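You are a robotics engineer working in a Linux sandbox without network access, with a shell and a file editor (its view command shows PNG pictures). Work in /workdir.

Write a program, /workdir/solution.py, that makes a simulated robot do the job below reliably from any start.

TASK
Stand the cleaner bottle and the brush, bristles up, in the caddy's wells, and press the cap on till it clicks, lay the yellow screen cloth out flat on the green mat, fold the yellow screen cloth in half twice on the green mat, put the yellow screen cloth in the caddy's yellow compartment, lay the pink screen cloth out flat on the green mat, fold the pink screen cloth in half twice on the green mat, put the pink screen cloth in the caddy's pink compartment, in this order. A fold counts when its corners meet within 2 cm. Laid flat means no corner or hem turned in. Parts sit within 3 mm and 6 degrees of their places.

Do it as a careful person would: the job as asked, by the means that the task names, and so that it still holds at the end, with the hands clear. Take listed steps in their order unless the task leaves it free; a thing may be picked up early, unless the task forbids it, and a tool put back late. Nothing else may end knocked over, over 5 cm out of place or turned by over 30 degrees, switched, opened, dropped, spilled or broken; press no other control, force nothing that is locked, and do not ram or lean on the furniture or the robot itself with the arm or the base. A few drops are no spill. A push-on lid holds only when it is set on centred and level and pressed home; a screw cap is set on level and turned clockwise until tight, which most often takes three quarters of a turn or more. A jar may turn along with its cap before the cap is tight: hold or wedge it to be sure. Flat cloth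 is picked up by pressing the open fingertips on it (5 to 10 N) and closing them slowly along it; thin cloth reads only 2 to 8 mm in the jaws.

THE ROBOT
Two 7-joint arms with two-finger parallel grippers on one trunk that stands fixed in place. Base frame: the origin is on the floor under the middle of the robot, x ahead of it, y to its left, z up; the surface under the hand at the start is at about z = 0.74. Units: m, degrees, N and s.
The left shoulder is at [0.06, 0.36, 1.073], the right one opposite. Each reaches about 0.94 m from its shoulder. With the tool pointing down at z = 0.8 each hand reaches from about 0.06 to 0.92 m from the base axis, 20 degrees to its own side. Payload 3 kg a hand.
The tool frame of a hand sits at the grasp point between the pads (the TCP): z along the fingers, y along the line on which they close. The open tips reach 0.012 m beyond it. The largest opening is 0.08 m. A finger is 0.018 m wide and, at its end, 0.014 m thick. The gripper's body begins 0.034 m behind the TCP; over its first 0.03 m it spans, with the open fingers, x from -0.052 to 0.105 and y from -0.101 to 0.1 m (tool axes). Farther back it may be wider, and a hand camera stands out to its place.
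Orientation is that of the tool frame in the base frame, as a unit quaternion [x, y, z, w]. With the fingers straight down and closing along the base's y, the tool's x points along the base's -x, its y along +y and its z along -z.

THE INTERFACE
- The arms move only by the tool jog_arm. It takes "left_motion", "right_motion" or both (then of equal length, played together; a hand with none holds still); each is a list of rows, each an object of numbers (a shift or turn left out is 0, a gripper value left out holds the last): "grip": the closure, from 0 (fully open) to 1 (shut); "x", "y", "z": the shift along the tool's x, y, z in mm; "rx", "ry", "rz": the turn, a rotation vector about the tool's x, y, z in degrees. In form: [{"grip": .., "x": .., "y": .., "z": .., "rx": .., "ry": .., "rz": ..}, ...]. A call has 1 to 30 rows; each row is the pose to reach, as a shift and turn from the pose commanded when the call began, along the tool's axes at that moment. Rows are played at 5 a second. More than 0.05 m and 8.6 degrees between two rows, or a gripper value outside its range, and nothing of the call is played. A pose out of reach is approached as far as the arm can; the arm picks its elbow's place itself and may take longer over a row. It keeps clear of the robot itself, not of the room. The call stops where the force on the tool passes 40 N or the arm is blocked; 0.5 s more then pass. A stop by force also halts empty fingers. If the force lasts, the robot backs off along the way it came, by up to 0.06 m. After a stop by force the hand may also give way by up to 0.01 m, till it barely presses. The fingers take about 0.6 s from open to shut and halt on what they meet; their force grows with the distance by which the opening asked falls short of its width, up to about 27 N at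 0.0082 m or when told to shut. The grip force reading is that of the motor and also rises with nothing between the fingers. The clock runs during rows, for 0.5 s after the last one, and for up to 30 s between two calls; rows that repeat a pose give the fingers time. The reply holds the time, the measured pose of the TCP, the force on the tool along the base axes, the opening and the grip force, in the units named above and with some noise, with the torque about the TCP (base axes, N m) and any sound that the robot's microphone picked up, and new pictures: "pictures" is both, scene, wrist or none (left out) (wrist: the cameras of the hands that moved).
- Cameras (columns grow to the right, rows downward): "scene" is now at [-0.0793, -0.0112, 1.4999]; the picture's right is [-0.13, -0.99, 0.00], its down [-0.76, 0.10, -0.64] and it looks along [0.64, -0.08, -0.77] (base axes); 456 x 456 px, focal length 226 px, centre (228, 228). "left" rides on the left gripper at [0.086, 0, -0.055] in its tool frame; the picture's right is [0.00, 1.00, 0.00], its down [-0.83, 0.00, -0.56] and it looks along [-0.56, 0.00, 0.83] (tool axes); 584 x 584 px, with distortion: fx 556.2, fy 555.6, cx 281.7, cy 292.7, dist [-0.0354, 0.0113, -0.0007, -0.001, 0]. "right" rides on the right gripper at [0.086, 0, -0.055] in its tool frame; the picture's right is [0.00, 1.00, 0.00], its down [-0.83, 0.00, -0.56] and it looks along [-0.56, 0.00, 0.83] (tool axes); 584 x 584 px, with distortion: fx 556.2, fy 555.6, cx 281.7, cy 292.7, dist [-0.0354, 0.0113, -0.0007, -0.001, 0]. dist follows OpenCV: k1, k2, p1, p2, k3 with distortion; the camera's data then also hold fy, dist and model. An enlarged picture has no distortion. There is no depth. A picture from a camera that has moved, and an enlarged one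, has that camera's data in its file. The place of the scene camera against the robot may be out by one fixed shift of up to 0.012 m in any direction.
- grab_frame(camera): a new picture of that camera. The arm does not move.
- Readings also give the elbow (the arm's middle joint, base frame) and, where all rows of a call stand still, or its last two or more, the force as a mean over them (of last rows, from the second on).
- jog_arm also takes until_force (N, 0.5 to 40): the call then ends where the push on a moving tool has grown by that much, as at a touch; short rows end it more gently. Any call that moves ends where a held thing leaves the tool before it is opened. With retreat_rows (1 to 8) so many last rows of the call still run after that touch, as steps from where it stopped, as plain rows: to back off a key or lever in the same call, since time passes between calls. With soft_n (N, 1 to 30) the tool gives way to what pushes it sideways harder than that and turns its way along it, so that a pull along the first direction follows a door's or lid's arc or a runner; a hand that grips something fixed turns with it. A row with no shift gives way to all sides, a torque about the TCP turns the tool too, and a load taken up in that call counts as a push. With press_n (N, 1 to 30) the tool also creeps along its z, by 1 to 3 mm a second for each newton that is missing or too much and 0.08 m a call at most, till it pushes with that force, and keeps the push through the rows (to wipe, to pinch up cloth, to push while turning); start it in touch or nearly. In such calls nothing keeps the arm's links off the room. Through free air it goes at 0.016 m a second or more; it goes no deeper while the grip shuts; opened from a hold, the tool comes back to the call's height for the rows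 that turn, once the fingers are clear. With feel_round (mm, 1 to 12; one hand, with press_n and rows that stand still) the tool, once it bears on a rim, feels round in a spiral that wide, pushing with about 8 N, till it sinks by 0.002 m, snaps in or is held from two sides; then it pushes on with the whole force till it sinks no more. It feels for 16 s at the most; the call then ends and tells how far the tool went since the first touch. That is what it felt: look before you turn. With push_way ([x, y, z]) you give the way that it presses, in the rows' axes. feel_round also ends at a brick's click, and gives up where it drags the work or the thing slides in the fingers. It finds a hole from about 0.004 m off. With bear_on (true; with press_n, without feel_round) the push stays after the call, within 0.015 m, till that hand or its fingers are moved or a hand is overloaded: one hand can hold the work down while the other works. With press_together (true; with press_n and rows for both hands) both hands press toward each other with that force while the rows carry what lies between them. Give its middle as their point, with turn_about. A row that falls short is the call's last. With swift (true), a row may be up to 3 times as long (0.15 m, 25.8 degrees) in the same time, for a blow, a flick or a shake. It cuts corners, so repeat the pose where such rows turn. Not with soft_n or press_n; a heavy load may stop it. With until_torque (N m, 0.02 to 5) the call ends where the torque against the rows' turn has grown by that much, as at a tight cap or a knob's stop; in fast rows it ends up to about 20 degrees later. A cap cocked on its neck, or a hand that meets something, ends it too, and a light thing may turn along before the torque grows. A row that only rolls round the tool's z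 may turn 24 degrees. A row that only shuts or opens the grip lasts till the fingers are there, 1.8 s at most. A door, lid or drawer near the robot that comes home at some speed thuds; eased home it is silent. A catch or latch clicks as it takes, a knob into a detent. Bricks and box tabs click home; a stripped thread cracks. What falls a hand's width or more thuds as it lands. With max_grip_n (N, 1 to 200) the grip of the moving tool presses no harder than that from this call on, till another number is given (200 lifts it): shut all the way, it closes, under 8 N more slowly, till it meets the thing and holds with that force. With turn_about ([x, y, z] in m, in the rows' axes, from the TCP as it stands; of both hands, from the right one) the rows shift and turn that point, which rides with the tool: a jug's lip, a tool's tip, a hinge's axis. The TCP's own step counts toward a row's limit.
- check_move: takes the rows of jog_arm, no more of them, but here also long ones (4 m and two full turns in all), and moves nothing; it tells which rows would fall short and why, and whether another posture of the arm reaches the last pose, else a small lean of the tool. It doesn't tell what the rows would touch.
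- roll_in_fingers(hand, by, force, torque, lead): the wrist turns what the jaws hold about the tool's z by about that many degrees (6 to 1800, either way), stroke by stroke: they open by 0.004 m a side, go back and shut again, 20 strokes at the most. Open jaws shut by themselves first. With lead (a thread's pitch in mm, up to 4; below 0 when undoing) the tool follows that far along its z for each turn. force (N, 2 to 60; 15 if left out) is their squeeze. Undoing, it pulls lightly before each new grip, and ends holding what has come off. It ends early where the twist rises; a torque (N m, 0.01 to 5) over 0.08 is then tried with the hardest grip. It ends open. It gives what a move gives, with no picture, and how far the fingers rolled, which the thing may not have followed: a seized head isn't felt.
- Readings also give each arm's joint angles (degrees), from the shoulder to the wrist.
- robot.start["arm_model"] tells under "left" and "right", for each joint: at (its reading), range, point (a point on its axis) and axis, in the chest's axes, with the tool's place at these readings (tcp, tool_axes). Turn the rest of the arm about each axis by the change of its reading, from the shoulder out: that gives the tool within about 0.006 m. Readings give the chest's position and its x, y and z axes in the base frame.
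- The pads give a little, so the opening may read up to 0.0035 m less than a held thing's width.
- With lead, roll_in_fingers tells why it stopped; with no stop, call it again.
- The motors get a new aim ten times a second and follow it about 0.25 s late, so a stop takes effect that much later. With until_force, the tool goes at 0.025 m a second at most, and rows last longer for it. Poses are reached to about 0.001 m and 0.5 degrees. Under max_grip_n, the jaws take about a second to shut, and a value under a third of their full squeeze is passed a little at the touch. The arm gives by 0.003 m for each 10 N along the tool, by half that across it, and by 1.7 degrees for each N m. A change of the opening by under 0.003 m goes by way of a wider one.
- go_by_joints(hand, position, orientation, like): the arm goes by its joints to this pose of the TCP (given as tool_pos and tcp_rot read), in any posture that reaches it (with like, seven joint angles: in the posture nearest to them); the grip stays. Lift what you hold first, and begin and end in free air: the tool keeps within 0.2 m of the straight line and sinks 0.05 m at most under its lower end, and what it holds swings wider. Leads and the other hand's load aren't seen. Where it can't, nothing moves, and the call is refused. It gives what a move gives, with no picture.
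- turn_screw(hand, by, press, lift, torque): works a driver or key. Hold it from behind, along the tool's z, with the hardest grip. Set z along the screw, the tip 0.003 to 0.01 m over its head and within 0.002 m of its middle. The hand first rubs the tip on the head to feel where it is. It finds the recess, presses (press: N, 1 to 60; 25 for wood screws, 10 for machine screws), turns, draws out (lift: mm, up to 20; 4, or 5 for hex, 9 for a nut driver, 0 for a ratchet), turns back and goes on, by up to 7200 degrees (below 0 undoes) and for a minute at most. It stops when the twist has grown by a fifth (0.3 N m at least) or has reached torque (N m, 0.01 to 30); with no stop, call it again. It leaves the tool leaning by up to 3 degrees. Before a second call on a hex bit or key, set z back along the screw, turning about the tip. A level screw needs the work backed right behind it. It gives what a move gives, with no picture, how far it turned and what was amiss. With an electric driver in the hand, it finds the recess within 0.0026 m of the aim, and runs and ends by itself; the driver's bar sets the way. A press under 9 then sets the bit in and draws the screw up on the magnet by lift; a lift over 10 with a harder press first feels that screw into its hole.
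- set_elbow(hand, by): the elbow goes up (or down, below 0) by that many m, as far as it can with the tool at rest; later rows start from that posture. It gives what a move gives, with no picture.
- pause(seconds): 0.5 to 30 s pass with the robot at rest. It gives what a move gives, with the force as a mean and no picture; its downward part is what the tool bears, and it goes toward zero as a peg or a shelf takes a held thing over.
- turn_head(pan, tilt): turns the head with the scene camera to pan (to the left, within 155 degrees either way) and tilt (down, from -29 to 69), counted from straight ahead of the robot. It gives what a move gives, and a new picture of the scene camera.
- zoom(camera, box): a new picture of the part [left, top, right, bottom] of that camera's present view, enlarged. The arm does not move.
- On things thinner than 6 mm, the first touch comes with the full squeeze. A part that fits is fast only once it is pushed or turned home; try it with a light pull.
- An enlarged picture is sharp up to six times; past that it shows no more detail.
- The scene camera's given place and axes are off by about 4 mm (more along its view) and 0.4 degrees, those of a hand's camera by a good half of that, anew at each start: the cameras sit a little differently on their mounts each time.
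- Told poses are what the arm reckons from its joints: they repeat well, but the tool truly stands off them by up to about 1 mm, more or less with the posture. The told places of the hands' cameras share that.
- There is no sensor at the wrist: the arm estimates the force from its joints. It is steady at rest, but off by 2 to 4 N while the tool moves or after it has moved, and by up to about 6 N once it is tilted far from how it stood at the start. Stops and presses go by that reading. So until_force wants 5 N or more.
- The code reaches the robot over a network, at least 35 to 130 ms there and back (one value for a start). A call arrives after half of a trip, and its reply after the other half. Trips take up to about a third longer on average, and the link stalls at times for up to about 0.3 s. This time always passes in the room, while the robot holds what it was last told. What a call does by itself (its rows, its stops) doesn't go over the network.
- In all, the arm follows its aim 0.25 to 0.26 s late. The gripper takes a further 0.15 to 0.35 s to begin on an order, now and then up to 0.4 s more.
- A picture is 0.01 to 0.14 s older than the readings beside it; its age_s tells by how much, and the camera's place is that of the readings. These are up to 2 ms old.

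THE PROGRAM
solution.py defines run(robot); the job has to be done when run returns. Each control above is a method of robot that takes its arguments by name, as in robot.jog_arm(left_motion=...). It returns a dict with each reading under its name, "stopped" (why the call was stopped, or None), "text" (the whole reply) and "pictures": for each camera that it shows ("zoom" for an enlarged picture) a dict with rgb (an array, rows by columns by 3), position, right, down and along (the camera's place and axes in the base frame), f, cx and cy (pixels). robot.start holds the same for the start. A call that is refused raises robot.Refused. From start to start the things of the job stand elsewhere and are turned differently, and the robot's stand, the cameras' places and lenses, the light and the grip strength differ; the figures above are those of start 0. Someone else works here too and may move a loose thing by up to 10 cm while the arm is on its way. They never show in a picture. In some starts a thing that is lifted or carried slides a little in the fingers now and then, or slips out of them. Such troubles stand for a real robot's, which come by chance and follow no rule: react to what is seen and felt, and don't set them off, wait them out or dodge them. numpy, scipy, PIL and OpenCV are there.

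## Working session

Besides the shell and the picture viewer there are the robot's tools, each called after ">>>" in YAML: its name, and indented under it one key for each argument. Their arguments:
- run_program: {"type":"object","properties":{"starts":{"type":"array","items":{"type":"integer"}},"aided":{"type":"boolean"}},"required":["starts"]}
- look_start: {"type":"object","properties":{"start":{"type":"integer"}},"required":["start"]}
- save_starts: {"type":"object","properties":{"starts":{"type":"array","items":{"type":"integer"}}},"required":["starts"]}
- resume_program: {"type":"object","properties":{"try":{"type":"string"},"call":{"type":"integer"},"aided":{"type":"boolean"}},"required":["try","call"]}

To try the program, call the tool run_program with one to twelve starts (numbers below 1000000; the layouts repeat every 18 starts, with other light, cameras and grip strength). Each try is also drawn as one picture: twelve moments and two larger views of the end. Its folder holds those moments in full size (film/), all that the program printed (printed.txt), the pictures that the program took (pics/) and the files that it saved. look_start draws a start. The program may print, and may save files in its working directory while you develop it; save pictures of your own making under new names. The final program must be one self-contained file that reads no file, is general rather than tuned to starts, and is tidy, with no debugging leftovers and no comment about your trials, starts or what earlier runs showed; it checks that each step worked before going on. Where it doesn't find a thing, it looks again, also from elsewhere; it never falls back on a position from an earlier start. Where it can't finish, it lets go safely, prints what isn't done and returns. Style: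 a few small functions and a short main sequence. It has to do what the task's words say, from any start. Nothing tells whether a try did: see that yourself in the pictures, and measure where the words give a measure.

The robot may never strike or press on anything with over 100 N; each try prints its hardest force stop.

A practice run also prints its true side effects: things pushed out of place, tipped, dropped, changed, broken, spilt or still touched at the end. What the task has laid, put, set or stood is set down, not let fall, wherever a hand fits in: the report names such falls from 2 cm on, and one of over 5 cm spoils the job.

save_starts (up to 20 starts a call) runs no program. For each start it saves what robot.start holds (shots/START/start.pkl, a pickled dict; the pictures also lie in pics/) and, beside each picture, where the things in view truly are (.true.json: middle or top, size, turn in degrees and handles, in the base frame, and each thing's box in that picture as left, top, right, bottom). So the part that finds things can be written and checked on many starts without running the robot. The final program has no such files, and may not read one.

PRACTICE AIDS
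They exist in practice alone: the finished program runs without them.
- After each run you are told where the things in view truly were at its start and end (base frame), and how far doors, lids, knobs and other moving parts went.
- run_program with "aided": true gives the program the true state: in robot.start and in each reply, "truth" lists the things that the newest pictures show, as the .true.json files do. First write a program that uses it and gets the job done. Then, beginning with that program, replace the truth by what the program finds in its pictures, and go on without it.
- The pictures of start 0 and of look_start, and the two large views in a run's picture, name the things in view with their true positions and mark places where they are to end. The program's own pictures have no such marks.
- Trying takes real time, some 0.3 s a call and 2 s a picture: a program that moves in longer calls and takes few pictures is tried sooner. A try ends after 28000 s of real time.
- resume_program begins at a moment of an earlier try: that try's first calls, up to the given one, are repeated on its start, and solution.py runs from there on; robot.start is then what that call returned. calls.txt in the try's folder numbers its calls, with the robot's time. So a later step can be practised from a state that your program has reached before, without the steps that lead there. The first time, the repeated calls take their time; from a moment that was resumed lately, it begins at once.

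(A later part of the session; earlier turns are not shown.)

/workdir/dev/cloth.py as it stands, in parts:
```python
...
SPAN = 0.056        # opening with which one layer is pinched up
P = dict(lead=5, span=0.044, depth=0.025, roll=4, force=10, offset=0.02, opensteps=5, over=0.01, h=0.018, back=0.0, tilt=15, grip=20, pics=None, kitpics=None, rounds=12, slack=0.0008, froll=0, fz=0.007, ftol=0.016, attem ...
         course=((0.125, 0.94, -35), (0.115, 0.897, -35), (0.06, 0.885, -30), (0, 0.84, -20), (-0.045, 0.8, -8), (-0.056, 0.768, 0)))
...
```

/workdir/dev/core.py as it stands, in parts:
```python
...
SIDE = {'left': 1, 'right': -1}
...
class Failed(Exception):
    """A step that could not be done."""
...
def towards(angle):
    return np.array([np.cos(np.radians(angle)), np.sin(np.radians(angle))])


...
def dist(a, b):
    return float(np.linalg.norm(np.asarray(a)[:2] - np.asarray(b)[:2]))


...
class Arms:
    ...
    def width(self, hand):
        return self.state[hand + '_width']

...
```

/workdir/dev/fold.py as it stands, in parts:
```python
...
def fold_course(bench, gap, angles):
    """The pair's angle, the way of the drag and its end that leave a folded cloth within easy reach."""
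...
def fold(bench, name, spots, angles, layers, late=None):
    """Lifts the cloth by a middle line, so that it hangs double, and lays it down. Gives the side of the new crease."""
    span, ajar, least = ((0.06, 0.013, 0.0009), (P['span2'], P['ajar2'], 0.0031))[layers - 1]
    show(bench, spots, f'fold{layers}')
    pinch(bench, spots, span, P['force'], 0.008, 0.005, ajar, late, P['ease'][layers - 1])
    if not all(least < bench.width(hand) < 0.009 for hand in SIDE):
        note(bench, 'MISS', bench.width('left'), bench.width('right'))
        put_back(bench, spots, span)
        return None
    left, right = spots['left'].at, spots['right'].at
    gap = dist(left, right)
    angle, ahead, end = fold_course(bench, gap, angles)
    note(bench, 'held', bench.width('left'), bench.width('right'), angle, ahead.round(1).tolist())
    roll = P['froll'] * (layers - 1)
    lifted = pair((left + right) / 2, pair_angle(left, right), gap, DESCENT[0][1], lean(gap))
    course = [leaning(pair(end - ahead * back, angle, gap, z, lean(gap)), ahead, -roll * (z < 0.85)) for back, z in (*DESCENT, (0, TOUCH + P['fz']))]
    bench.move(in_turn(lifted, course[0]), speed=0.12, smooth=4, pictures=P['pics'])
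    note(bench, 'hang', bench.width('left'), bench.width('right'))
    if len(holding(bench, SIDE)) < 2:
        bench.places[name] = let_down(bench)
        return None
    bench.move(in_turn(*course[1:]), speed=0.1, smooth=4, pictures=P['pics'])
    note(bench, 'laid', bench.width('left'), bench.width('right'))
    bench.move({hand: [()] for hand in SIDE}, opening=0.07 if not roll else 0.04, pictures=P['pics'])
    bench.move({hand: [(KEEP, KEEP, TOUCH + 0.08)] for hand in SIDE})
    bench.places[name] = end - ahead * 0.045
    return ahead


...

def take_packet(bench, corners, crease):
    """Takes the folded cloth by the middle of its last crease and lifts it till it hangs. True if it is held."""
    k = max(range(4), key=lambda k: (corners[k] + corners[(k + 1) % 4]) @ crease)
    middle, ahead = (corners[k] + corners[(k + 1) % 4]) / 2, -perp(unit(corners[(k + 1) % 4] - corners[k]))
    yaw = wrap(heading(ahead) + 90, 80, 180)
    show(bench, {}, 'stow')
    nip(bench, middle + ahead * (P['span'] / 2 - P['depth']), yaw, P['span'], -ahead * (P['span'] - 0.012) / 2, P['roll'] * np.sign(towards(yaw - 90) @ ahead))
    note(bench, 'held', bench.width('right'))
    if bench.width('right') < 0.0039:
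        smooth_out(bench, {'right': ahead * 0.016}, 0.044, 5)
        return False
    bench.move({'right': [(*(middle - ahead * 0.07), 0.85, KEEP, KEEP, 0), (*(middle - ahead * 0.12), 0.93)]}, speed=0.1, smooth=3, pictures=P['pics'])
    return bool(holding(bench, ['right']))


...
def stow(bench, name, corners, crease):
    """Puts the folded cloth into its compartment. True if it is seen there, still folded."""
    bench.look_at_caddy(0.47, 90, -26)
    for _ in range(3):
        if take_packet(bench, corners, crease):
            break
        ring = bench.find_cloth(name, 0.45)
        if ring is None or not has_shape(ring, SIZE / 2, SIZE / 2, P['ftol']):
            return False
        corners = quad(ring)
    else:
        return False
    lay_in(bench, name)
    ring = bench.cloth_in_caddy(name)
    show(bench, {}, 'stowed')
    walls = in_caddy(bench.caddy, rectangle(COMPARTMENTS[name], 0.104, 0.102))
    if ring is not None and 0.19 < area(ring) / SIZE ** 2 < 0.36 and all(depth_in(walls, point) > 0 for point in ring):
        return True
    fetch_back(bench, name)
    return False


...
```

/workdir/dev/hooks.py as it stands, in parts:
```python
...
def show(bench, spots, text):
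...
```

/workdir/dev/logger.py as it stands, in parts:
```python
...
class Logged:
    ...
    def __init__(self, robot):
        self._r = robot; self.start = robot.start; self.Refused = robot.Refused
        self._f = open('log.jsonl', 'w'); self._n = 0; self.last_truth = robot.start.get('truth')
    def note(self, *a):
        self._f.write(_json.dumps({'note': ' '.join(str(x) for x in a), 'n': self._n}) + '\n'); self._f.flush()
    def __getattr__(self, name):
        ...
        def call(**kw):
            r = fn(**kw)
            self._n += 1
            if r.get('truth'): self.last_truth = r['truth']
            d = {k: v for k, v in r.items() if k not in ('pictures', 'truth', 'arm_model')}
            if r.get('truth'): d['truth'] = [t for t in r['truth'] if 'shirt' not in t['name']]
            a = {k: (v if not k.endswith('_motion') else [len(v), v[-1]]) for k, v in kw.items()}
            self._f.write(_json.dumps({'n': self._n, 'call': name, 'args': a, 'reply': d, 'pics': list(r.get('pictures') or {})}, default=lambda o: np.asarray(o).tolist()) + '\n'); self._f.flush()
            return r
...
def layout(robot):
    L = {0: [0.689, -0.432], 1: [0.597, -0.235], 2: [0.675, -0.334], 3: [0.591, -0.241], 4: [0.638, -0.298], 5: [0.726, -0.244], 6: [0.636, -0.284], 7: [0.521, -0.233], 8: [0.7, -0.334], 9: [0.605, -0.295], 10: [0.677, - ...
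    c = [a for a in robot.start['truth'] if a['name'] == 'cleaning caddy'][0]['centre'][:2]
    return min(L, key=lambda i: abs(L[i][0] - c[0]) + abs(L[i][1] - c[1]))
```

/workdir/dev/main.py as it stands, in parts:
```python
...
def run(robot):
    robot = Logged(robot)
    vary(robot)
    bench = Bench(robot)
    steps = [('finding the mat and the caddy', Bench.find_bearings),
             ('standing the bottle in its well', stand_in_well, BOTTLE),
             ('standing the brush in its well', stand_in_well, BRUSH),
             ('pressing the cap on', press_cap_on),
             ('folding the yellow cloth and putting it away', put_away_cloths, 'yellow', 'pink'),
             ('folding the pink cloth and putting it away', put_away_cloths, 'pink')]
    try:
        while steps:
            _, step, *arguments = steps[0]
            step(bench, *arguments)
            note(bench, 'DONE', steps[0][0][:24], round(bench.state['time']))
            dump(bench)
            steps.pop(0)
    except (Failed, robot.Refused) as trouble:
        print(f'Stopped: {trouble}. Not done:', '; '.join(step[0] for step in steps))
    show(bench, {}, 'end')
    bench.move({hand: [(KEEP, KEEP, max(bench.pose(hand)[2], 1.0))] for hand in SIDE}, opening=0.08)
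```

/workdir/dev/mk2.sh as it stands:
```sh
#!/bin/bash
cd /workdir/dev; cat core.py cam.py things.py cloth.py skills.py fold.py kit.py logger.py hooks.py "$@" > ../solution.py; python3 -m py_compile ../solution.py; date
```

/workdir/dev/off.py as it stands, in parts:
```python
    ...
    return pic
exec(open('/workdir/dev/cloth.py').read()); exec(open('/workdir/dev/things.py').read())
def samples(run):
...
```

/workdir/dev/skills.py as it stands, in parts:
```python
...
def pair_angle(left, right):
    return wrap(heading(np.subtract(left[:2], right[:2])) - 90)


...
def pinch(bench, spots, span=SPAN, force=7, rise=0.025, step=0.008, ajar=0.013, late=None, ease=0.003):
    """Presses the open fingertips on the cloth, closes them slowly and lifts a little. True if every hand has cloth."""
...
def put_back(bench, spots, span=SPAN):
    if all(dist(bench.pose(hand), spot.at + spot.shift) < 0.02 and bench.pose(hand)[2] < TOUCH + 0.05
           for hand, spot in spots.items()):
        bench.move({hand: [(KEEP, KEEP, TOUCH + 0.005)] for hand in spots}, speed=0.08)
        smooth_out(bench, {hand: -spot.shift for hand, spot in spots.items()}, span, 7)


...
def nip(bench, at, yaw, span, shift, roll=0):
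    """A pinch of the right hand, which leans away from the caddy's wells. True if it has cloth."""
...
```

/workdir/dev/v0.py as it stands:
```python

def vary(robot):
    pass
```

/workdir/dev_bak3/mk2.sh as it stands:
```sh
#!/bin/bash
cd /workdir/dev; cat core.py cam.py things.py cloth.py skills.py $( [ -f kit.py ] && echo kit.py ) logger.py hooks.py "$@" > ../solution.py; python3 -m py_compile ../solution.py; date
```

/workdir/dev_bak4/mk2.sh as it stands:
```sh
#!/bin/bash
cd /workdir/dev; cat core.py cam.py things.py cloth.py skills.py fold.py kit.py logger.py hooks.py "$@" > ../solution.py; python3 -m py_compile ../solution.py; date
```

```bash
cd /workdir && python3 - <<'E'
s = open('dev/fold.py').read()
old = s[s.index("    show(bench, spots, f'fold{layers}')"):s.index("    note(bench, 'held', bench.width('left'), bench.width('right'), angle")]
new = """    left, right = spots['left'].at, spots['right'].at
    gap = dist(left, right)
    angle, ahead, end = fold_course(bench, gap, angles)
    behind = towards(pair_angle(left, right)) * -np.sign(ahead @ towards(angle))
    spots = {hand: spot._replace(at=spot.at + behind * P['bias'][layers - 1]) for hand, spot in spots.items()}
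    show(bench, spots, f'fold{layers}')
    pinch(bench, spots, span, P['force'], 0.008, 0.005, ajar, late, P['ease'][layers - 1])
    if not all(least < bench.width(hand) < 0.009 for hand in SIDE):
        note(bench, 'MISS', bench.width('left'), bench.width('right'))
        put_back(bench, spots, span)
        return None
"""
s = s.replace(old, new)
s = s.replace("def take_packet(bench, corners, crease):", "def take_packet(bench, corners, crease, depth):")
s = s.replace("nip(bench, middle + ahead * (P['span'] / 2 - P['depth']), yaw, P['span'], -ahead * (P['span'] - 0.012) / 2, P['roll'] * np.sign(towards(yaw - 90) @ ahead))",
 "nip(bench, middle + ahead * (0.022 - depth), yaw, 0.044, -ahead * 0.016, P['roll'] * np.sign(towards(yaw - 90) @ ahead))")
s = s.replace("""    for _ in range(3):
        if take_packet(bench, corners, crease):""", """    for depth in (0.025, 0.021, 0.028):
        if take_packet(bench, corners, crease, depth):""")
open('dev/fold.py', 'w').write(s)
s = open('dev/cloth.py').read()
s = s.replace("ease=(0.003, 0.02),", "ease=(0.003, 0.02), bias=(0.0025, 0), cap=1000,")
open('dev/cloth.py', 'w').write(s)
s = open('dev/logger.py').read()
s = s.replace("            r = fn(**kw)\n", "            if self._t > P['cap']: P['cap'] = 1e9; raise Failed('time cap')\n            r = fn(**kw); self._t = r.get('time', self._t)\n").replace("self._n = 0;", "self._n = 0; self._t = 0;")
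open('dev/logger.py', 'w').write(s)
s = open('dev/main.py').read()
s = s.replace("""'; '.join(step[0] for step in steps))
""", """'; '.join(step[0] for step in steps))
""")
open('dev/main.py', 'w').write(s)
E
cat > dev/v1.py <<'E'

def vary(robot):
    k = layout(robot) if robot.start.get('truth') else 0
    if k % 2: P.update(ease=(0.012, 0.02), bias=(0, 0))
    if k // 2 % 2: P.update(froll=15, fz=0.009)
    robot.note('variant', P['ease'], P['bias'], P['froll'])
E
cat dev/mockall.sh; dev/mk2.sh main.py v0.py && bash dev/mockall.sh 2>&1 | tail -40 | cut -c1-220
```

```text
cd /workdir; sed 's#/tmp/mock#/tmp/mock2#g' dev/mock.py > /tmp/mock_b.py
python3 dev/mock.py 0 1 2 3 4 5 6 7 8 > /tmp/m1.txt 2>&1 & python3 /tmp/mock_b.py 9 10 11 12 13 14 15 16 17 > /tmp/m2.txt 2>&1; wait; cat /tmp/m1.txt /tmp/m2.txt | grep -v WARN | cut -c1-330
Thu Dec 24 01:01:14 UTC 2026
0 calls 124 time 292 {('cloth_outline', 'left'): (0.724, [0.58, -0.06, 1.17]), ('drag_out', 'left'): (0.739, [0.53, -0.24, 1.16])}
1 calls 199 time 460 {('spread', 'right'): (0.714, [0.75, -0.01, 1.04])}
Stopped: the pink cloth does not come to lie flat. Not done: folding the pink cloth and putting it away
2 calls 258 time 595 {('cloth_outline', 'left'): (0.751, [0.61, -0.07, 1.17]), ('pinch', 'left'): (0.728, [0.62, -0.06, 1.13])}
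3 calls 165 time 376 {}
Stopped: the pink cloth does not come to lie flat. Not done: folding the pink cloth and putting it away
4 calls 197 time 454 {('cloth_outline', 'left'): (0.729, [0.56, -0.09, 1.17])}
5 calls 186 time 426 {('cloth_outline', 'left'): (0.732, [0.64, -0.01, 1.17]), ('spread', 'right'): (0.717, [0.61, 0.22, 0.96]), ('lay_in', 'right'): (0.718, [0.95, -0.23, 0.94])}
6 calls 199 time 461 {('drag_out', 'left'): (0.732, [0.83, 0.31, 1.14])}
Stopped: the pink cloth does not come to lie flat. Not done: folding the pink cloth and putting it away
7 calls 199 time 455 {}
8 calls 157 time 370 {('cloth_outline', 'left'): (0.734, [0.59, -0.06, 1.17]), ('spread', 'right'): (0.736, [0.78, -0.04, 1.1]), ('drag_out', 'left'): (0.738, [0.83, 0.26, 1.13])}
Stopped: the brush is not to be seen standing. Not done: standing the brush in its well; pressing the cap on; folding the yellow cloth and putting it away; folding the pink cloth and putting it away
9 calls 26 time 53 {}
Stopped: the yellow cloth does not come to lie flat. Not done: folding the yellow cloth and putting it away; folding the pink cloth and putting it away
10 calls 241 time 540 {}
11 calls 210 time 484 {}
12 calls 220 time 511 {('spread', 'right'): (0.723, [0.74, -0.0, 1.1])}
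13 calls 190 time 439 {('spread', 'right'): (0.721, [0.62, 0.21, 0.98]), ('drag_out', 'left'): (0.736, [0.84, 0.39, 1.12])}
14 calls 143 time 326 {}
15 calls 135 time 314 {('spread', 'right'): (0.721, [0.72, 0.03, 1.1]), ('drag_out', 'left'): (0.73, [0.83, 0.36, 1.13])}
16 calls 168 time 385 {('spread', 'right'): (0.726, [0.53, 0.3, 0.96])}
17 calls 197 time 457 {}
```

```bash
cd /workdir && dev/mk2.sh main.py v1.py
```

```text
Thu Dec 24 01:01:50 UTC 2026
```

>>> run_program:
  starts: [36,37,38,39,40,41,42,43,44,45,46,47]
  aided: true

```text
start 36: the program ran to its end; ended at 569 s after 273 calls; force stops 0; side effects: none; picture: runs/039_start36/film.png
truly, at the start (base frame, m): cleaning caddy middle [0.689, -0.432, 0.758], turned -89.0 degrees; screen cleaner bottle middle [0.639, -0.433, 0.803], turned -89.0 degrees; dusting brush middle [0.738, -0.372, 0.791], turned -89.0 degrees; bottle cap middle [0.543, -0.369, 0.76], turned 91.0 degrees; yellow screen cloth middle [0.539, 0.208, 0.758], its own corners [[0.478, 0.139, 0.741], [0.527, 0.214, 0.741], [0.584, 0.308, 0.741], [0.621, 0.235, 0.753]], 21% lying open; green mat top [0.657, -0.225, 0.74], turned -90.0 degrees; caddy's yellow compartment top [0.591, -0.407, 0.744], turned -89.0 degrees; pink screen cloth middle [0.832, 0.233, 0.762], its own corners [[0.754, 0.172, 0.772], [0.758, 0.3, 0.741], [0.788, 0.345, 0.754], [0.906, 0.177, 0.754]], 26% lying open; caddy's pink compartment top [0.785, -0.404, 0.744], turned -89.0 degrees
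truly, at the end (base frame, m): cleaning caddy middle [0.689, -0.432, 0.758], turned -89.0 degrees; screen cleaner bottle middle [0.611, -0.531, 0.803], turned -85.0 degrees; dusting brush middle [0.721, -0.529, 0.791], turned -29.0 degrees; bottle cap middle [0.611, -0.531, 0.853], turned 31.0 degrees; yellow screen cloth middle [0.536, -0.103, 0.761], its own corners [[0.465, -0.041, 0.741], [0.578, -0.09, 0.741], [0.635, -0.11, 0.744], [0.607, -0.069, 0.744]], 22% lying open; green mat top [0.657, -0.225, 0.74], turned -90.0 degrees; caddy's yellow compartment top [0.592, -0.406, 0.744], turned -89.0 degrees; pink screen cloth middle [0.832, 0.233, 0.762], its own corners [[0.754, 0.172, 0.772], [0.758, 0.3, 0.741], [0.788, 0.345, 0.754], [0.906, 0.177, 0.754]], 26% lying open; caddy's pink compartment top [0.786, -0.404, 0.744], turned -89.0 degrees; orange t-shirt middle [0.621, -0.696, 0.793], its own corners (two of the hem, then the upper outer ends) [[0.741, -0.676, 0.795], [0.738, -0.741, 0.79], [0.65, -0.767, 0.791], [0.655, -0.625, 0.793]], the middle of its top edge [0.746, -0.697, 0.789], 28% lying open; folded orange t-shirt middle [0.63, -0.703, 0.771], turned -89.0 degrees; folded orange t-shirt middle [0.639, -0.698, 0.75], turned -91.0 degrees
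Stopped: the yellow cloth does not come to lie flat. Not done: folding the yellow cloth and putting it away; folding the pink cloth and putting it away

start 37: the program ran to its end; ended at 478 s after 175 calls; force stops 0; side effects: none; picture: runs/039_start37/film.png
truly, at the start (base frame, m): cleaning caddy middle [0.597, -0.235, 0.758], turned -82.0 degrees; screen cleaner bottle middle [0.547, -0.242, 0.803], turned -82.0 degrees; dusting brush middle [0.638, -0.169, 0.791], turned -82.0 degrees; bottle cap middle [0.444, -0.192, 0.76], turned 98.0 degrees; yellow screen cloth middle [0.439, 0.358, 0.758], its own corners [[0.379, 0.288, 0.741], [0.427, 0.364, 0.741], [0.484, 0.458, 0.741], [0.521, 0.385, 0.753]], 21% lying open; green mat top [0.557, -0.075, 0.74], turned -90.0 degrees; caddy's yellow compartment top [0.497, -0.222, 0.744], turned -82.0 degrees; pink screen cloth middle [0.72, 0.359, 0.76], its own corners [[0.653, 0.307, 0.777], [0.654, 0.413, 0.741], [0.693, 0.491, 0.765], [0.781, 0.286, 0.759]], 30% lying open; caddy's pink compartment top [0.689, -0.195, 0.744], turned -82.0 degrees
truly, at the end (base frame, m): cleaning caddy middle [0.596, -0.234, 0.758], turned -82.0 degrees; yellow screen cloth middle [0.51, 0.106, 0.743], its own corners [[0.366, -0.042, 0.741], [0.659, -0.032, 0.741], [0.66, 0.248, 0.741], [0.364, 0.255, 0.744]], 96% lying open; green mat top [0.557, -0.075, 0.74], turned -90.0 degrees; caddy's yellow compartment top [0.496, -0.221, 0.744], turned -82.0 degrees; pink screen cloth middle [0.66, 0.418, 0.756], its own corners [[0.691, 0.412, 0.743], [0.564, 0.383, 0.741], [0.705, 0.399, 0.742], [0.766, 0.412, 0.741]], 25% lying open; caddy's pink compartment top [0.688, -0.193, 0.744],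 turned -82.0 degrees
Stopped: the yellow cloth does not come to lie flat. Not done: folding the yellow cloth and putting it away; folding the pink cloth and putting it away

start 38: the program ran to its end; ended at 474 s after 173 calls; force stops 0; side effects: none; picture: runs/039_start38/film.png
truly, at the start (base frame, m): cleaning caddy middle [0.675, -0.333, 0.758], turned -80.0 degrees; screen cleaner bottle middle [0.626, -0.342, 0.803], turned -80.0 degrees; dusting brush middle [0.714, -0.265, 0.791], turned -80.0 degrees; bottle cap middle [0.521, -0.295, 0.76], turned 100.0 degrees; yellow screen cloth middle [0.538, 0.258, 0.758], its own corners [[0.478, 0.189, 0.741], [0.527, 0.264, 0.741], [0.584, 0.358, 0.741], [0.621, 0.285, 0.753]], 21% lying open; green mat top [0.657, -0.175, 0.74], turned -90.0 degrees; caddy's yellow compartment top [0.575, -0.324, 0.744], turned -80.0 degrees; pink screen cloth middle [0.824, 0.206, 0.759], its own corners [[0.733, 0.167, 0.765], [0.771, 0.276, 0.741], [0.799, 0.341, 0.743], [0.884, 0.15, 0.741]], 35% lying open; caddy's pink compartment top [0.766, -0.29, 0.744], turned -80.0 degrees
truly, at the end (base frame, m): cleaning caddy middle [0.675, -0.333, 0.758], turned -80.0 degrees; screen cleaner bottle middle [0.614, -0.444, 0.803], turned -79.0 degrees; dusting brush middle [0.721, -0.424, 0.791], turned -10.0 degrees; bottle cap middle [0.614, -0.444, 0.853], turned 150.0 degrees; yellow screen cloth middle [0.563, -0.002, 0.742], its own corners [[0.424, 0.145, 0.741], [0.412, -0.095, 0.741], [0.701, -0.075, 0.741], [0.719, 0.125, 0.741]], 87% lying open; green mat top [0.657, -0.175, 0.74], turned -90.0 degrees; caddy's yellow compartment top [0.575, -0.324, 0.744], turned -80.0 degrees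; pink screen cloth middle [0.834, 0.303, 0.757], its own corners [[0.84, 0.166, 0.741], [0.796, 0.382, 0.763], [0.799, 0.341, 0.76], [0.807, 0.394, 0.741]], 23% lying open; caddy's pink compartment top [0.766, -0.289, 0.744], turned -80.0 degrees
Stopped: the yellow cloth does not come to lie flat. Not done: folding the yellow cloth and putting it away; folding the pink cloth and putting it away

start 39: the program ran to its end; ended at 665 s after 281 calls; force stops 7, the hardest at 40 N; side effects: none; picture: runs/039_start39/film.png
truly, at the start (base frame, m): cleaning caddy middle [0.591, -0.241, 0.758], turned -90.0 degrees; screen cleaner bottle middle [0.541, -0.241, 0.803], turned -90.0 degrees; dusting brush middle [0.641, -0.181, 0.791], turned -90.0 degrees; bottle cap middle [0.446, -0.176, 0.76], turned 90.0 degrees; yellow screen cloth middle [0.488, 0.358, 0.758], its own corners [[0.428, 0.289, 0.741], [0.477, 0.364, 0.741], [0.534, 0.458, 0.741], [0.571, 0.385, 0.753]], 21% lying open; green mat top [0.607, -0.075, 0.74], turned -90.0 degrees; caddy's yellow compartment top [0.494, -0.214, 0.744], turned -90.0 degrees; pink screen cloth middle [0.725, 0.354, 0.761], its own corners [[0.634, 0.305, 0.741], [0.669, 0.413, 0.742], [0.682, 0.454, 0.769], [0.798, 0.278, 0.767]], 27% lying open; caddy's pink compartment top [0.688, -0.213, 0.744], turned -90.0 degrees
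truly, at the end (base frame, m): cleaning caddy middle [0.591, -0.243, 0.758], turned -90.0 degrees; screen cleaner bottle middle [0.512, -0.34, 0.803], turned -85.0 degrees; dusting brush middle [0.621, -0.34, 0.791], turned -30.0 degrees; bottle cap middle [0.512, -0.34, 0.853], turned 150.0 degrees; yellow screen cloth middle [0.537, 0.096, 0.742], its own corners [[0.383, 0.039, 0.744], [0.384, 0.041, 0.745], [0.592, 0.251, 0.742], [0.595, 0.244, 0.741]], 54% lying open; green mat top [0.607, -0.075, 0.74], turned -90.0 degrees; caddy's yellow compartment top [0.494, -0.215, 0.744], turned -90.0 degrees; caddy's pink compartment top [0.688, -0.216, 0.744], turned -90.0 degrees; orange t-shirt middle [0.571, -0.546, 0.793], its own corners (two of the hem, then the upper outer ends) [[0.691, -0.526, 0.795], [0.687, -0.591, 0.79], [0.6, -0.617, 0.791], [0.605, -0.475, 0.793]], the middle of its top edge [0.696, -0.547, 0.789], 28% lying open; folded orange t-shirt middle [0.58, -0.553, 0.771], turned -89.0 degrees; folded orange t-shirt middle [0.589, -0.548, 0.75], turned -91.0 degrees
Stopped: the yellow cloth does not stay neatly folded. Not done: folding the yellow cloth and putting it away; folding the pink cloth and putting it away

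start 40: the program ran to its end; ended at 712 s after 263 calls; force stops 4, the hardest at 40 N; side effects: none; picture: runs/039_start40/film.png
truly, at the start (base frame, m): cleaning caddy middle [0.638, -0.298, 0.758], turned -96.0 degrees; screen cleaner bottle middle [0.588, -0.292, 0.803], turned -96.0 degrees; dusting brush middle [0.694, -0.244, 0.791], turned -96.0 degrees; bottle cap middle [0.501, -0.217, 0.76], turned 84.0 degrees; yellow screen cloth middle [0.489, 0.308, 0.758], its own corners [[0.429, 0.238, 0.741], [0.477, 0.314, 0.741], [0.534, 0.408, 0.741], [0.571, 0.335, 0.753]], 21% lying open; green mat top [0.607, -0.125, 0.74], turned -90.0 degrees; caddy's yellow compartment top [0.545, -0.26, 0.744], turned -96.0 degrees; pink screen cloth middle [0.725, 0.304, 0.761], its own corners [[0.634, 0.255, 0.741], [0.67, 0.363, 0.742], [0.682, 0.403, 0.769], [0.799, 0.228, 0.767]], 27% lying open; caddy's pink compartment top [0.737, -0.282, 0.744], turned -96.0 degrees; orange t-shirt middle [0.57, -0.597, 0.793], its own corners (two of the hem, then the upper outer ends) [[0.691, -0.576, 0.795], [0.687, -0.641, 0.79], [0.6, -0.668, 0.791], [0.605, -0.525, 0.793]], the middle of its top edge [0.696, -0.597, 0.789], 28% lying open; folded orange t-shirt middle [0.58, -0.603, 0.771], turned -89.0 degrees; folded orange t-shirt middle [0.588, -0.598, 0.75], turned -91.0 degrees
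truly, at the end (base frame, m): cleaning caddy middle [0.639, -0.298, 0.758], turned -96.0 degrees; screen cleaner bottle middle [0.548, -0.386, 0.803], turned -97.0 degrees; dusting brush middle [0.658, -0.398, 0.791], turned -47.0 degrees; bottle cap middle [0.548, -0.386, 0.853], turned 34.0 degrees; yellow screen cloth middle [0.527, -0.009, 0.745], its own corners [[0.558, 0.071, 0.741], [0.584, 0.068, 0.741], [0.589, 0.064, 0.742], [0.593, 0.069, 0.745]], 27% lying open; green mat top [0.607, -0.125, 0.74], turned -90.0 degrees; caddy's yellow compartment top [0.545, -0.26, 0.744], turned -96.0 degrees; pink screen cloth middle [0.725, 0.409, 0.759], its own corners [[0.74, 0.346, 0.741], [0.656, 0.451, 0.741], [0.779, 0.37, 0.741], [0.77, 0.368, 0.766]], 22% lying open; caddy's pink compartment top [0.738, -0.282, 0.744], turned -96.0 degrees; orange t-shirt middle [0.57, -0.597, 0.793], its own corners (two of the hem, then the upper outer ends) [[0.691, -0.576, 0.795], [0.687, -0.641, 0.79], [0.6, -0.668, 0.791], [0.605, -0.525, 0.793]], the middle of its top edge [0.696, -0.597, 0.789], 28% lying open; folded orange t-shirt middle [0.58, -0.603, 0.771], turned -89.0 degrees; folded orange t-shirt middle [0.588, -0.598, 0.75], turned -91.0 degrees
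Stopped: the yellow cloth does not stay neatly folded. Not done: folding the yellow cloth and putting it away; folding the pink cloth and putting it away

start 41: the program ran to its end; ended at 489 s after 183 calls; force stops 0; side effects: none; picture: runs/039_start41/film.png
truly, at the start (base frame, m): cleaning caddy middle [0.726, -0.244, 0.758], turned -95.0 degrees; screen cleaner bottle middle [0.676, -0.24, 0.803], turned -95.0 degrees; dusting brush middle [0.781, -0.188, 0.791], turned -95.0 degrees; bottle cap middle [0.587, -0.167, 0.76], turned 85.0 degrees; yellow screen cloth middle [0.588, 0.358, 0.758], its own corners [[0.528, 0.289, 0.741], [0.577, 0.364, 0.741], [0.634, 0.458, 0.741], [0.671, 0.385, 0.753]], 21% lying open; green mat top [0.707, -0.075, 0.74], turned -90.0 degrees; caddy's yellow compartment top [0.631, -0.209, 0.744], turned -95.0 degrees; pink screen cloth middle [0.825, 0.354, 0.761], its own corners [[0.734, 0.305, 0.741], [0.769, 0.413, 0.742], [0.782, 0.454, 0.769], [0.898, 0.278, 0.767]], 27% lying open; caddy's pink compartment top [0.825, -0.225, 0.744], turned -95.0 degrees
truly, at the end (base frame, m): cleaning caddy middle [0.726, -0.244, 0.758], turned -95.0 degrees; screen cleaner bottle middle [0.64, -0.335, 0.803], turned -96.0 degrees; dusting brush middle [0.748, -0.343, 0.791], turned -45.0 degrees; bottle cap middle [0.64, -0.335, 0.853], turned 146.0 degrees; yellow screen cloth middle [0.559, 0.222, 0.749], its own corners [[0.525, 0.079, 0.741], [0.664, 0.131, 0.742], [0.561, 0.371, 0.741], [0.609, 0.193, 0.741]], 49% lying open; green mat top [0.707, -0.075, 0.74], turned -90.0 degrees; caddy's yellow compartment top [0.632, -0.209, 0.744], turned -95.0 degrees; pink screen cloth middle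 [0.75, 0.442, 0.755], its own corners [[0.705, 0.399, 0.742], [0.779, 0.475, 0.741], [0.799, 0.384, 0.741], [0.707, 0.347, 0.741]], 24% lying open; caddy's pink compartment top [0.825, -0.225, 0.744], turned -95.0 degrees; orange t-shirt middle [0.671, -0.546, 0.793], its own corners (two of the hem, then the upper outer ends) [[0.791, -0.526, 0.795], [0.787, -0.591, 0.79], [0.7, -0.617, 0.791], [0.705, -0.475, 0.793]], the middle of its top edge [0.796, -0.547, 0.789], 28% lying open
Stopped: the yellow cloth does not come to lie flat. Not done: folding the yellow cloth and putting it away; folding the pink cloth and putting it away

start 42: the program ran to its end; ended at 577 s after 215 calls; force stops 0; side effects: none; picture: runs/039_start42/film.png
truly, at the start (base frame, m): cleaning caddy middle [0.636, -0.284, 0.758], turned -89.0 degrees; screen cleaner bottle middle [0.586, -0.285, 0.803], turned -89.0 degrees; dusting brush middle [0.685, -0.224, 0.791], turned -89.0 degrees; bottle cap middle [0.49, -0.222, 0.76], turned 91.0 degrees; yellow screen cloth middle [0.539, 0.308, 0.758], its own corners [[0.479, 0.238, 0.741], [0.527, 0.314, 0.741], [0.584, 0.408, 0.741], [0.621, 0.335, 0.753]], 21% lying open; green mat top [0.657, -0.125, 0.74], turned -90.0 degrees; caddy's yellow compartment top [0.538, -0.259, 0.744], turned -89.0 degrees; pink screen cloth middle [0.82, 0.344, 0.759], its own corners [[0.737, 0.296, 0.775], [0.736, 0.402, 0.741], [0.779, 0.455, 0.768], [0.886, 0.268, 0.752]], 30% lying open; caddy's pink compartment top [0.732, -0.256, 0.744], turned -89.0 degrees; orange t-shirt middle [0.62, -0.597, 0.793], its own corners (two of the hem, then the upper outer ends) [[0.741, -0.576, 0.795], [0.737, -0.641, 0.79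], [0.65, -0.668, 0.791], [0.655, -0.525, 0.793]], the middle of its top edge [0.746, -0.597, 0.789], 28% lying open; folded orange t-shirt middle [0.63, -0.603, 0.771], turned -89.0 degrees
truly, at the end (base frame, m): cleaning caddy middle [0.636, -0.284, 0.758], turned -89.0 degrees; screen cleaner bottle middle [0.558, -0.384, 0.803], turned -88.0 degrees; dusting brush middle [0.668, -0.382, 0.791], turned -29.0 degrees; bottle cap middle [0.558, -0.384, 0.853], turned 31.0 degrees; yellow screen cloth middle [0.542, -0.249, 0.748], its own corners [[0.603, -0.174, 0.745], [0.614, -0.182, 0.746], [0.613, -0.181, 0.747], [0.611, -0.179, 0.749]], 27% lying open; green mat top [0.657, -0.125, 0.74], turned -90.0 degrees; caddy's yellow compartment top [0.539, -0.259, 0.744], turned -89.0 degrees; pink screen cloth middle [0.734, -0.245, 0.748], its own corners [[0.803, -0.177, 0.747], [0.802, -0.172, 0.745], [0.795, -0.171, 0.745], [0.804, -0.179, 0.749]], 28% lying open; caddy's pink compartment top [0.733, -0.256, 0.744], turned -89.0 degrees; orange t-shirt middle [0.62, -0.597, 0.793], its own corners (two of the hem, then the upper outer ends) [[0.741, -0.576, 0.795], [0.737, -0.641, 0.79], [0.65, -0.668, 0.791], [0.655, -0.525, 0.793]], the middle of its top edge [0.746, -0.597, 0.789], 28% lying open; folded orange t-shirt middle [0.63, -0.603, 0.771], turned -89.0 degrees; folded orange t-shirt middle [0.638, -0.598, 0.75], turned -91.0 degrees
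[ WARN:0@640.578] global loadsave.cpp:1063 imwrite_ Unsupported depth image for selected encoder is fallbacked to CV_8U.
Stopped: the pink cloth is not to be found. Not done: folding the pink cloth and putting it away

start 43: the program ran to its end; ended at 534 s after 224 calls; force stops 0; side effects: none; picture: runs/039_start43/film.png
truly, at the start (base frame, m): cleaning caddy middle [0.521, -0.233, 0.758], turned -89.0 degrees; screen cleaner bottle middle [0.471, -0.234, 0.803], turned -89.0 degrees; dusting brush middle [0.57, -0.172, 0.791], turned -89.0 degrees; bottle cap middle [0.375, -0.17, 0.76], turned 91.0 degrees; yellow screen cloth middle [0.388, 0.358, 0.758], its own corners [[0.328, 0.289, 0.741], [0.377, 0.364, 0.741], [0.434, 0.458, 0.741], [0.471, 0.385, 0.753]], 21% lying open; green mat top [0.507, -0.075, 0.74], turned -90.0 degrees; caddy's yellow compartment top [0.424, -0.207, 0.744], turned -89.0 degrees; pink screen cloth middle [0.702, 0.387, 0.757], its own corners [[0.633, 0.277, 0.742], [0.615, 0.44, 0.741], [0.643, 0.466, 0.742], [0.766, 0.389, 0.741]], 38% lying open; caddy's pink compartment top [0.618, -0.204, 0.744], turned -89.0 degrees
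truly, at the end (base frame, m): cleaning caddy middle [0.521, -0.233, 0.758], turned -89.0 degrees; screen cleaner bottle middle [0.442, -0.332, 0.803], turned -89.0 degrees; dusting brush middle [0.553, -0.33, 0.791], turned -29.0 degrees; bottle cap middle [0.442, -0.332, 0.853], turned 31.0 degrees; yellow screen cloth middle [0.539, 0.102, 0.743], its own corners [[0.391, 0.035, 0.743], [0.597, 0.25, 0.741], [0.601, 0.25, 0.741], [0.393, 0.048, 0.741]], 51% lying open; green mat top [0.507, -0.075, 0.74], turned -90.0 degrees; caddy's yellow compartment top [0.424, -0.208, 0.744], turned -89.0 degrees; pink screen cloth middle [0.639, 0.381, 0.758], its own corners [[0.633, 0.391, 0.748], [0.666, 0.422, 0.748], [0.619, 0.416, 0.741], [0.577, 0.36, 0.741]], 23% lying open; caddy's pink compartment top [0.618, -0.205, 0.744], turned -89.0 degrees; orange t-shirt middle [0.471, -0.547, 0.793], its own corners (two of the hem, then the upper outer ends) [[0.591, -0.526, 0.795], [0.587, -0.591, 0.79], [0.5, -0.617, 0.791], [0.505, -0.475, 0.793]], the middle of its top edge [0.596, -0.547, 0.789], 28% lying open; folded orange t-shirt middle [0.48, -0.553, 0.771], turned -89.0 degrees; folded orange t-shirt middle [0.489, -0.548, 0.75], turned -91.0 degrees
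Stopped: the yellow cloth does not stay neatly folded. Not done: folding the yellow cloth and putting it away; folding the pink cloth and putting it away

start 44: the program ran to its end; ended at 287 s after 122 calls; force stops 4, the hardest at 40 N; side effects: none; picture: runs/039_start44/film.png
truly, at the start (base frame, m): cleaning caddy middle [0.7, -0.335, 0.758], turned -85.0 degrees; screen cleaner bottle middle [0.651, -0.339, 0.803], turned -85.0 degrees; dusting brush middle [0.745, -0.271, 0.791], turned -85.0 degrees; bottle cap middle [0.55, -0.282, 0.76], turned 95.0 degrees; yellow screen cloth middle [0.539, 0.258, 0.758], its own corners [[0.479, 0.188, 0.741], [0.527, 0.264, 0.741], [0.584, 0.358, 0.741], [0.621, 0.285, 0.753]], 21% lying open; green mat top [0.657, -0.175, 0.74], turned -90.0 degrees; caddy's yellow compartment top [0.601, -0.316, 0.744], turned -85.0 degrees; pink screen cloth middle [0.775, 0.254, 0.761], its own corners [[0.684, 0.205, 0.741], [0.72, 0.313, 0.742], [0.732, 0.353, 0.769], [0.849, 0.178, 0.767]], 27% lying open; caddy's pink compartment top [0.795, -0.299, 0.744], turned -85.0 degrees; orange t-shirt middle [0.62, -0.647, 0.793], its own corners (two of the hem, then the upper outer ends) [[0.741, -0.626, 0.795], [0.737, -0.691, 0.79], [0.65, -0.718, 0.791], [0.655, -0.575, 0.793]], the middle of its top edge [0.746, -0.647, 0.789], 28% lying open; folded orange t-shirt middle [0.63, -0.653, 0.771], turned -89.0 degrees; folded orange t-shirt middle [0.638, -0.648, 0.75], turned -91.0 degrees
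truly, at the end (base frame, m): cleaning caddy middle [0.7, -0.335, 0.758], turned -85.0 degrees; screen cleaner bottle middle [0.63, -0.439, 0.803], turned -85.0 degrees; dusting brush middle [0.738, -0.43, 0.791], turned -25.0 degrees; bottle cap middle [0.63, -0.439, 0.853], turned 35.0 degrees; yellow screen cloth middle [0.521, -0.017, 0.746], its own corners [[0.56, -0.141, 0.754], [0.591, -0.147, 0.764], [0.637, 0.1, 0.741], [0.525, 0.136, 0.745]], 52% lying open; green mat top [0.657, -0.175, 0.74], turned -90.0 degrees; caddy's yellow compartment top [0.601, -0.316, 0.744], turned -85.0 degrees; caddy's pink compartment top [0.795, -0.299, 0.744], turned -85.0 degrees; orange t-shirt middle [0.62, -0.647, 0.793], its own corners (two of the hem, then the upper outer ends) [[0.741, -0.626, 0.795], [0.737, -0.691, 0.79], [0.65, -0.718, 0.791], [0.655, -0.575, 0.793]], the middle of its top edge [0.746, -0.647, 0.789], 28% lying open; folded orange t-shirt middle [0.63, -0.653, 0.771], turned -89.0 degrees; folded orange t-shirt middle [0.638, -0.648, 0.75], turned -91.0 degrees
Stopped: the yellow cloth does not come to lie flat. Not done: folding the yellow cloth and putting it away; folding the pink cloth and putting it away

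start 45: the program ran to its end; ended at 514 s after 196 calls; force stops 1, the hardest at 40 N; side effects: none; picture: runs/039_start45/film.png
truly, at the start (base frame, m): cleaning caddy middle [0.605, -0.295, 0.758], turned -93.0 degrees; screen cleaner bottle middle [0.555, -0.293, 0.803], turned -93.0 degrees; dusting brush middle [0.658, -0.238, 0.791], turned -93.0 degrees; bottle cap middle [0.463, -0.224, 0.76], turned 87.0 degrees; yellow screen cloth middle [0.489, 0.308, 0.758], its own corners [[0.429, 0.238, 0.741], [0.477, 0.314, 0.741], [0.534, 0.408, 0.741], [0.571, 0.335, 0.753]], 21% lying open; green mat top [0.607, -0.125, 0.74], turned -90.0 degrees; caddy's yellow compartment top [0.51, -0.264, 0.744], turned -93.0 degrees; pink screen cloth middle [0.725, 0.304, 0.761], its own corners [[0.634, 0.255, 0.741], [0.67, 0.363, 0.742], [0.682, 0.403, 0.769], [0.799, 0.228, 0.767]], 27% lying open; caddy's pink compartment top [0.703, -0.273, 0.744], turned -93.0 degrees; orange t-shirt middle [0.57, -0.597, 0.793], its own corners (two of the hem, then the upper outer ends) [[0.691, -0.576, 0.795], [0.687, -0.641, 0.79], [0.6, -0.668, 0.791], [0.605, -0.525, 0.793]], the middle of its top edge [0.696, -0.597, 0.789], 28% lying open; folded orange t-shirt middle [0.58, -0.603, 0.771], turned -89.0 degrees; folded orange t-shirt middle [0.588, -0.598, 0.75], turned -91.0 degrees
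truly, at the end (base frame, m): cleaning caddy middle [0.605, -0.296, 0.758], turned -93.0 degrees; screen cleaner bottle middle [0.521, -0.39, 0.803], turned -92.0 degrees; dusting brush middle [0.631, -0.395, 0.791], turned -43.0 degrees; bottle cap middle [0.521, -0.39, 0.853], turned 148.0 degrees; yellow screen cloth middle [0.543, 0.062, 0.743], its own corners [[0.59, 0.212, 0.741], [0.391, 0.004, 0.741], [0.394, 0.028, 0.741], [0.581, 0.202, 0.744]], 51% lying open; green mat top [0.607, -0.125, 0.74], turned -90.0 degrees; caddy's yellow compartment top [0.51, -0.264, 0.744], turned -93.0 degrees; pink screen cloth middle [0.724, 0.403, 0.757], its own corners [[0.702, 0.337, 0.751], [0.653, 0.461, 0.742], [0.796, 0.38, 0.741], [0.808, 0.345, 0.741]], 20% lying open; caddy's pink compartment top [0.704, -0.273, 0.744], turned -93.0 degrees; orange t-shirt middle [0.57, -0.597, 0.793], its own corners (two of the hem, then the upper outer ends) [[0.691, -0.576, 0.795], [0.687, -0.641, 0.79], [0.6, -0.668, 0.791], [0.605, -0.525, 0.793]], the middle of its top edge [0.696, -0.597, 0.789], 28% lying open; folded orange t-shirt middle [0.58, -0.603, 0.771], turned -89.0 degrees; folded orange t-shirt middle [0.588, -0.598, 0.75], turned -91.0 degrees
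Stopped: the yellow cloth does not stay neatly folded. Not done: folding the yellow cloth and putting it away; folding the pink cloth and putting it away

start 46: the program ran to its end; ended at 639 s after 223 calls; force stops 0; side effects: none; picture: runs/039_start46/film.png
truly, at the start (base frame, m): cleaning caddy middle [0.677, -0.183, 0.758], turned -82.0 degrees; screen cleaner bottle middle [0.628, -0.19, 0.803], turned -82.0 degrees; dusting brush middle [0.718, -0.117, 0.791], turned -82.0 degrees; bottle cap middle [0.525, -0.139, 0.76], turned 98.0 degrees; yellow screen cloth middle [0.488, 0.408, 0.758], its own corners [[0.428, 0.339, 0.741], [0.477, 0.414, 0.741], [0.534, 0.508, 0.741], [0.571, 0.435, 0.753]], 21% lying open; green mat top [0.607, -0.025, 0.74], turned -90.0 degrees; caddy's yellow compartment top [0.577, -0.17, 0.744], turned -82.0 degrees; pink screen cloth middle [0.768, 0.425, 0.757], its own corners [[0.678, 0.368, 0.749], [0.713, 0.499, 0.741], [0.738, 0.548, 0.743], [0.868, 0.391, 0.741]], 37% lying open; caddy's pink compartment top [0.77, -0.143, 0.744], turned -82.0 degrees; orange t-shirt middle [0.571, -0.496, 0.793], its own corners (two of the hem, then the upper outer ends) [[0.691, -0.476, 0.795], [0.687, -0.541, 0.79], [0.6, -0.567, 0.791], [0.605, -0.425, 0.793]], the middle of its top edge [0.696, -0.497, 0.789], 28% lying open; folded orange t-shirt middle [0.58, -0.503, 0.771], turned -89.0 degrees; folded orange t-shirt middle [0.589, -0.498, 0.75], turned -91.0 degrees
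truly, at the end (base frame, m): cleaning caddy middle [0.678, -0.183, 0.758], turned -82.0 degrees; screen cleaner bottle middle [0.613, -0.291, 0.803], turned -82.0 degrees; yellow screen cloth middle [0.541, 0.176, 0.742], its own corners [[0.611, 0.327, 0.741], [0.588, 0.325, 0.741], [0.386, 0.112, 0.741], [0.391, 0.132, 0.743]], 52% lying open; green mat top [0.607, -0.025, 0.74], turned -90.0 degrees; caddy's yellow compartment top [0.578, -0.17, 0.744], turned -82.0 degrees; pink screen cloth middle [0.768, 0.425, 0.757], its own corners [[0.678, 0.368, 0.749], [0.713, 0.499, 0.741], [0.738, 0.548, 0.743], [0.868, 0.391, 0.741]], 37% lying open; caddy's pink compartment top [0.771, -0.143, 0.744], turned -82.0 degrees; orange t-shirt middle [0.571, -0.496, 0.793], its own corners (two of the hem, then the upper outer ends) [[0.691, -0.476, 0.795], [0.687, -0.541, 0.79], [0.6, -0.567, 0.791], [0.605, -0.425, 0.793]], the middle of its top edge [0.696, -0.497, 0.789], 28% lying open; folded orange t-shirt middle [0.58, -0.503, 0.771], turned -89.0 degrees; folded orange t-shirt middle [0.589, -0.498, 0.75], turned -91.0 degrees
Stopped: the yellow cloth does not stay neatly folded. Not done: folding the yellow cloth and putting it away; folding the pink cloth and putting it away

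start 47: the program ran to its end; ended at 756 s after 293 calls; force stops 2, the hardest at 40 N; side effects: none; picture: runs/039_start47/film.png
truly, at the start (base frame, m): cleaning caddy middle [0.591, -0.297, 0.758], turned -91.0 degrees; screen cleaner bottle middle [0.541, -0.297, 0.803], turned -91.0 degrees; dusting brush middle [0.642, -0.238, 0.791], turned -91.0 degrees; bottle cap middle [0.447, -0.23, 0.76], turned 89.0 degrees; yellow screen cloth middle [0.488, 0.308, 0.758], its own corners [[0.428, 0.239, 0.741], [0.477, 0.314, 0.741], [0.534, 0.408, 0.741], [0.571, 0.335, 0.753]], 21% lying open; green mat top [0.607, -0.125, 0.74], turned -90.0 degrees; caddy's yellow compartment top [0.494, -0.269, 0.744], turned -91.0 degrees; pink screen cloth middle [0.78, 0.312, 0.757], its own corners [[0.734, 0.241, 0.776], [0.727, 0.384, 0.741], [0.773, 0.438, 0.769], [0.853, 0.269, 0.741]], 31% lying open; caddy's pink compartment top [0.688, -0.272, 0.744], turned -91.0 degrees; orange t-shirt middle [0.571, -0.596, 0.793], its own corners (two of the hem, then the upper outer ends) [[0.691, -0.576, 0.795], [0.687, -0.641, 0.79], [0.6, -0.667, 0.791], [0.605, -0.525, 0.793]], the middle of its top edge [0.696, -0.597, 0.789], 28% lying open; folded orange t-shirt middle [0.58, -0.603, 0.771], turned -89.0 degrees; folded orange t-shirt middle [0.589, -0.598, 0.75], turned -91.0 degrees
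truly, at the end (base frame, m): cleaning caddy middle [0.591, -0.297, 0.758], turned -91.0 degrees; screen cleaner bottle middle [0.51, -0.393, 0.803], turned -91.0 degrees; dusting brush middle [0.619, -0.395, 0.791], turned -40.0 degrees; bottle cap middle [0.51, -0.393, 0.853], turned 149.0 degrees; yellow screen cloth middle [0.538, 0.05, 0.743], its own corners [[0.391, 0.006, 0.741], [0.59, 0.189, 0.741], [0.596, 0.191, 0.741], [0.396, 0.014, 0.743]], 48% lying open; green mat top [0.607, -0.125, 0.74], turned -90.0 degrees; caddy's yellow compartment top [0.494, -0.269, 0.744], turned -91.0 degrees; pink screen cloth middle [0.78, 0.312, 0.757], its own corners [[0.734, 0.241, 0.776], [0.727, 0.384, 0.741], [0.773, 0.438, 0.769], [0.853, 0.269, 0.741]], 31% lying open; caddy's pink compartment top [0.688, -0.272, 0.744], turned -91.0 degrees; orange t-shirt middle [0.571, -0.596, 0.793], its own corners (two of the hem, then the upper outer ends) [[0.691, -0.576, 0.795], [0.687, -0.641, 0.79], [0.6, -0.667, 0.791], [0.605, -0.525, 0.793]], the middle of its top edge [0.696, -0.597, 0.789], 28% lying open; folded orange t-shirt middle [0.58, -0.603, 0.771], turned -89.0 degrees; folded orange t-shirt middle [0.589, -0.598, 0.75], turned -91.0 degrees
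Stopped: the yellow cloth does not stay neatly folded. Not done: folding the yellow cloth and putting it away; folding the pink cloth and putting it away
```

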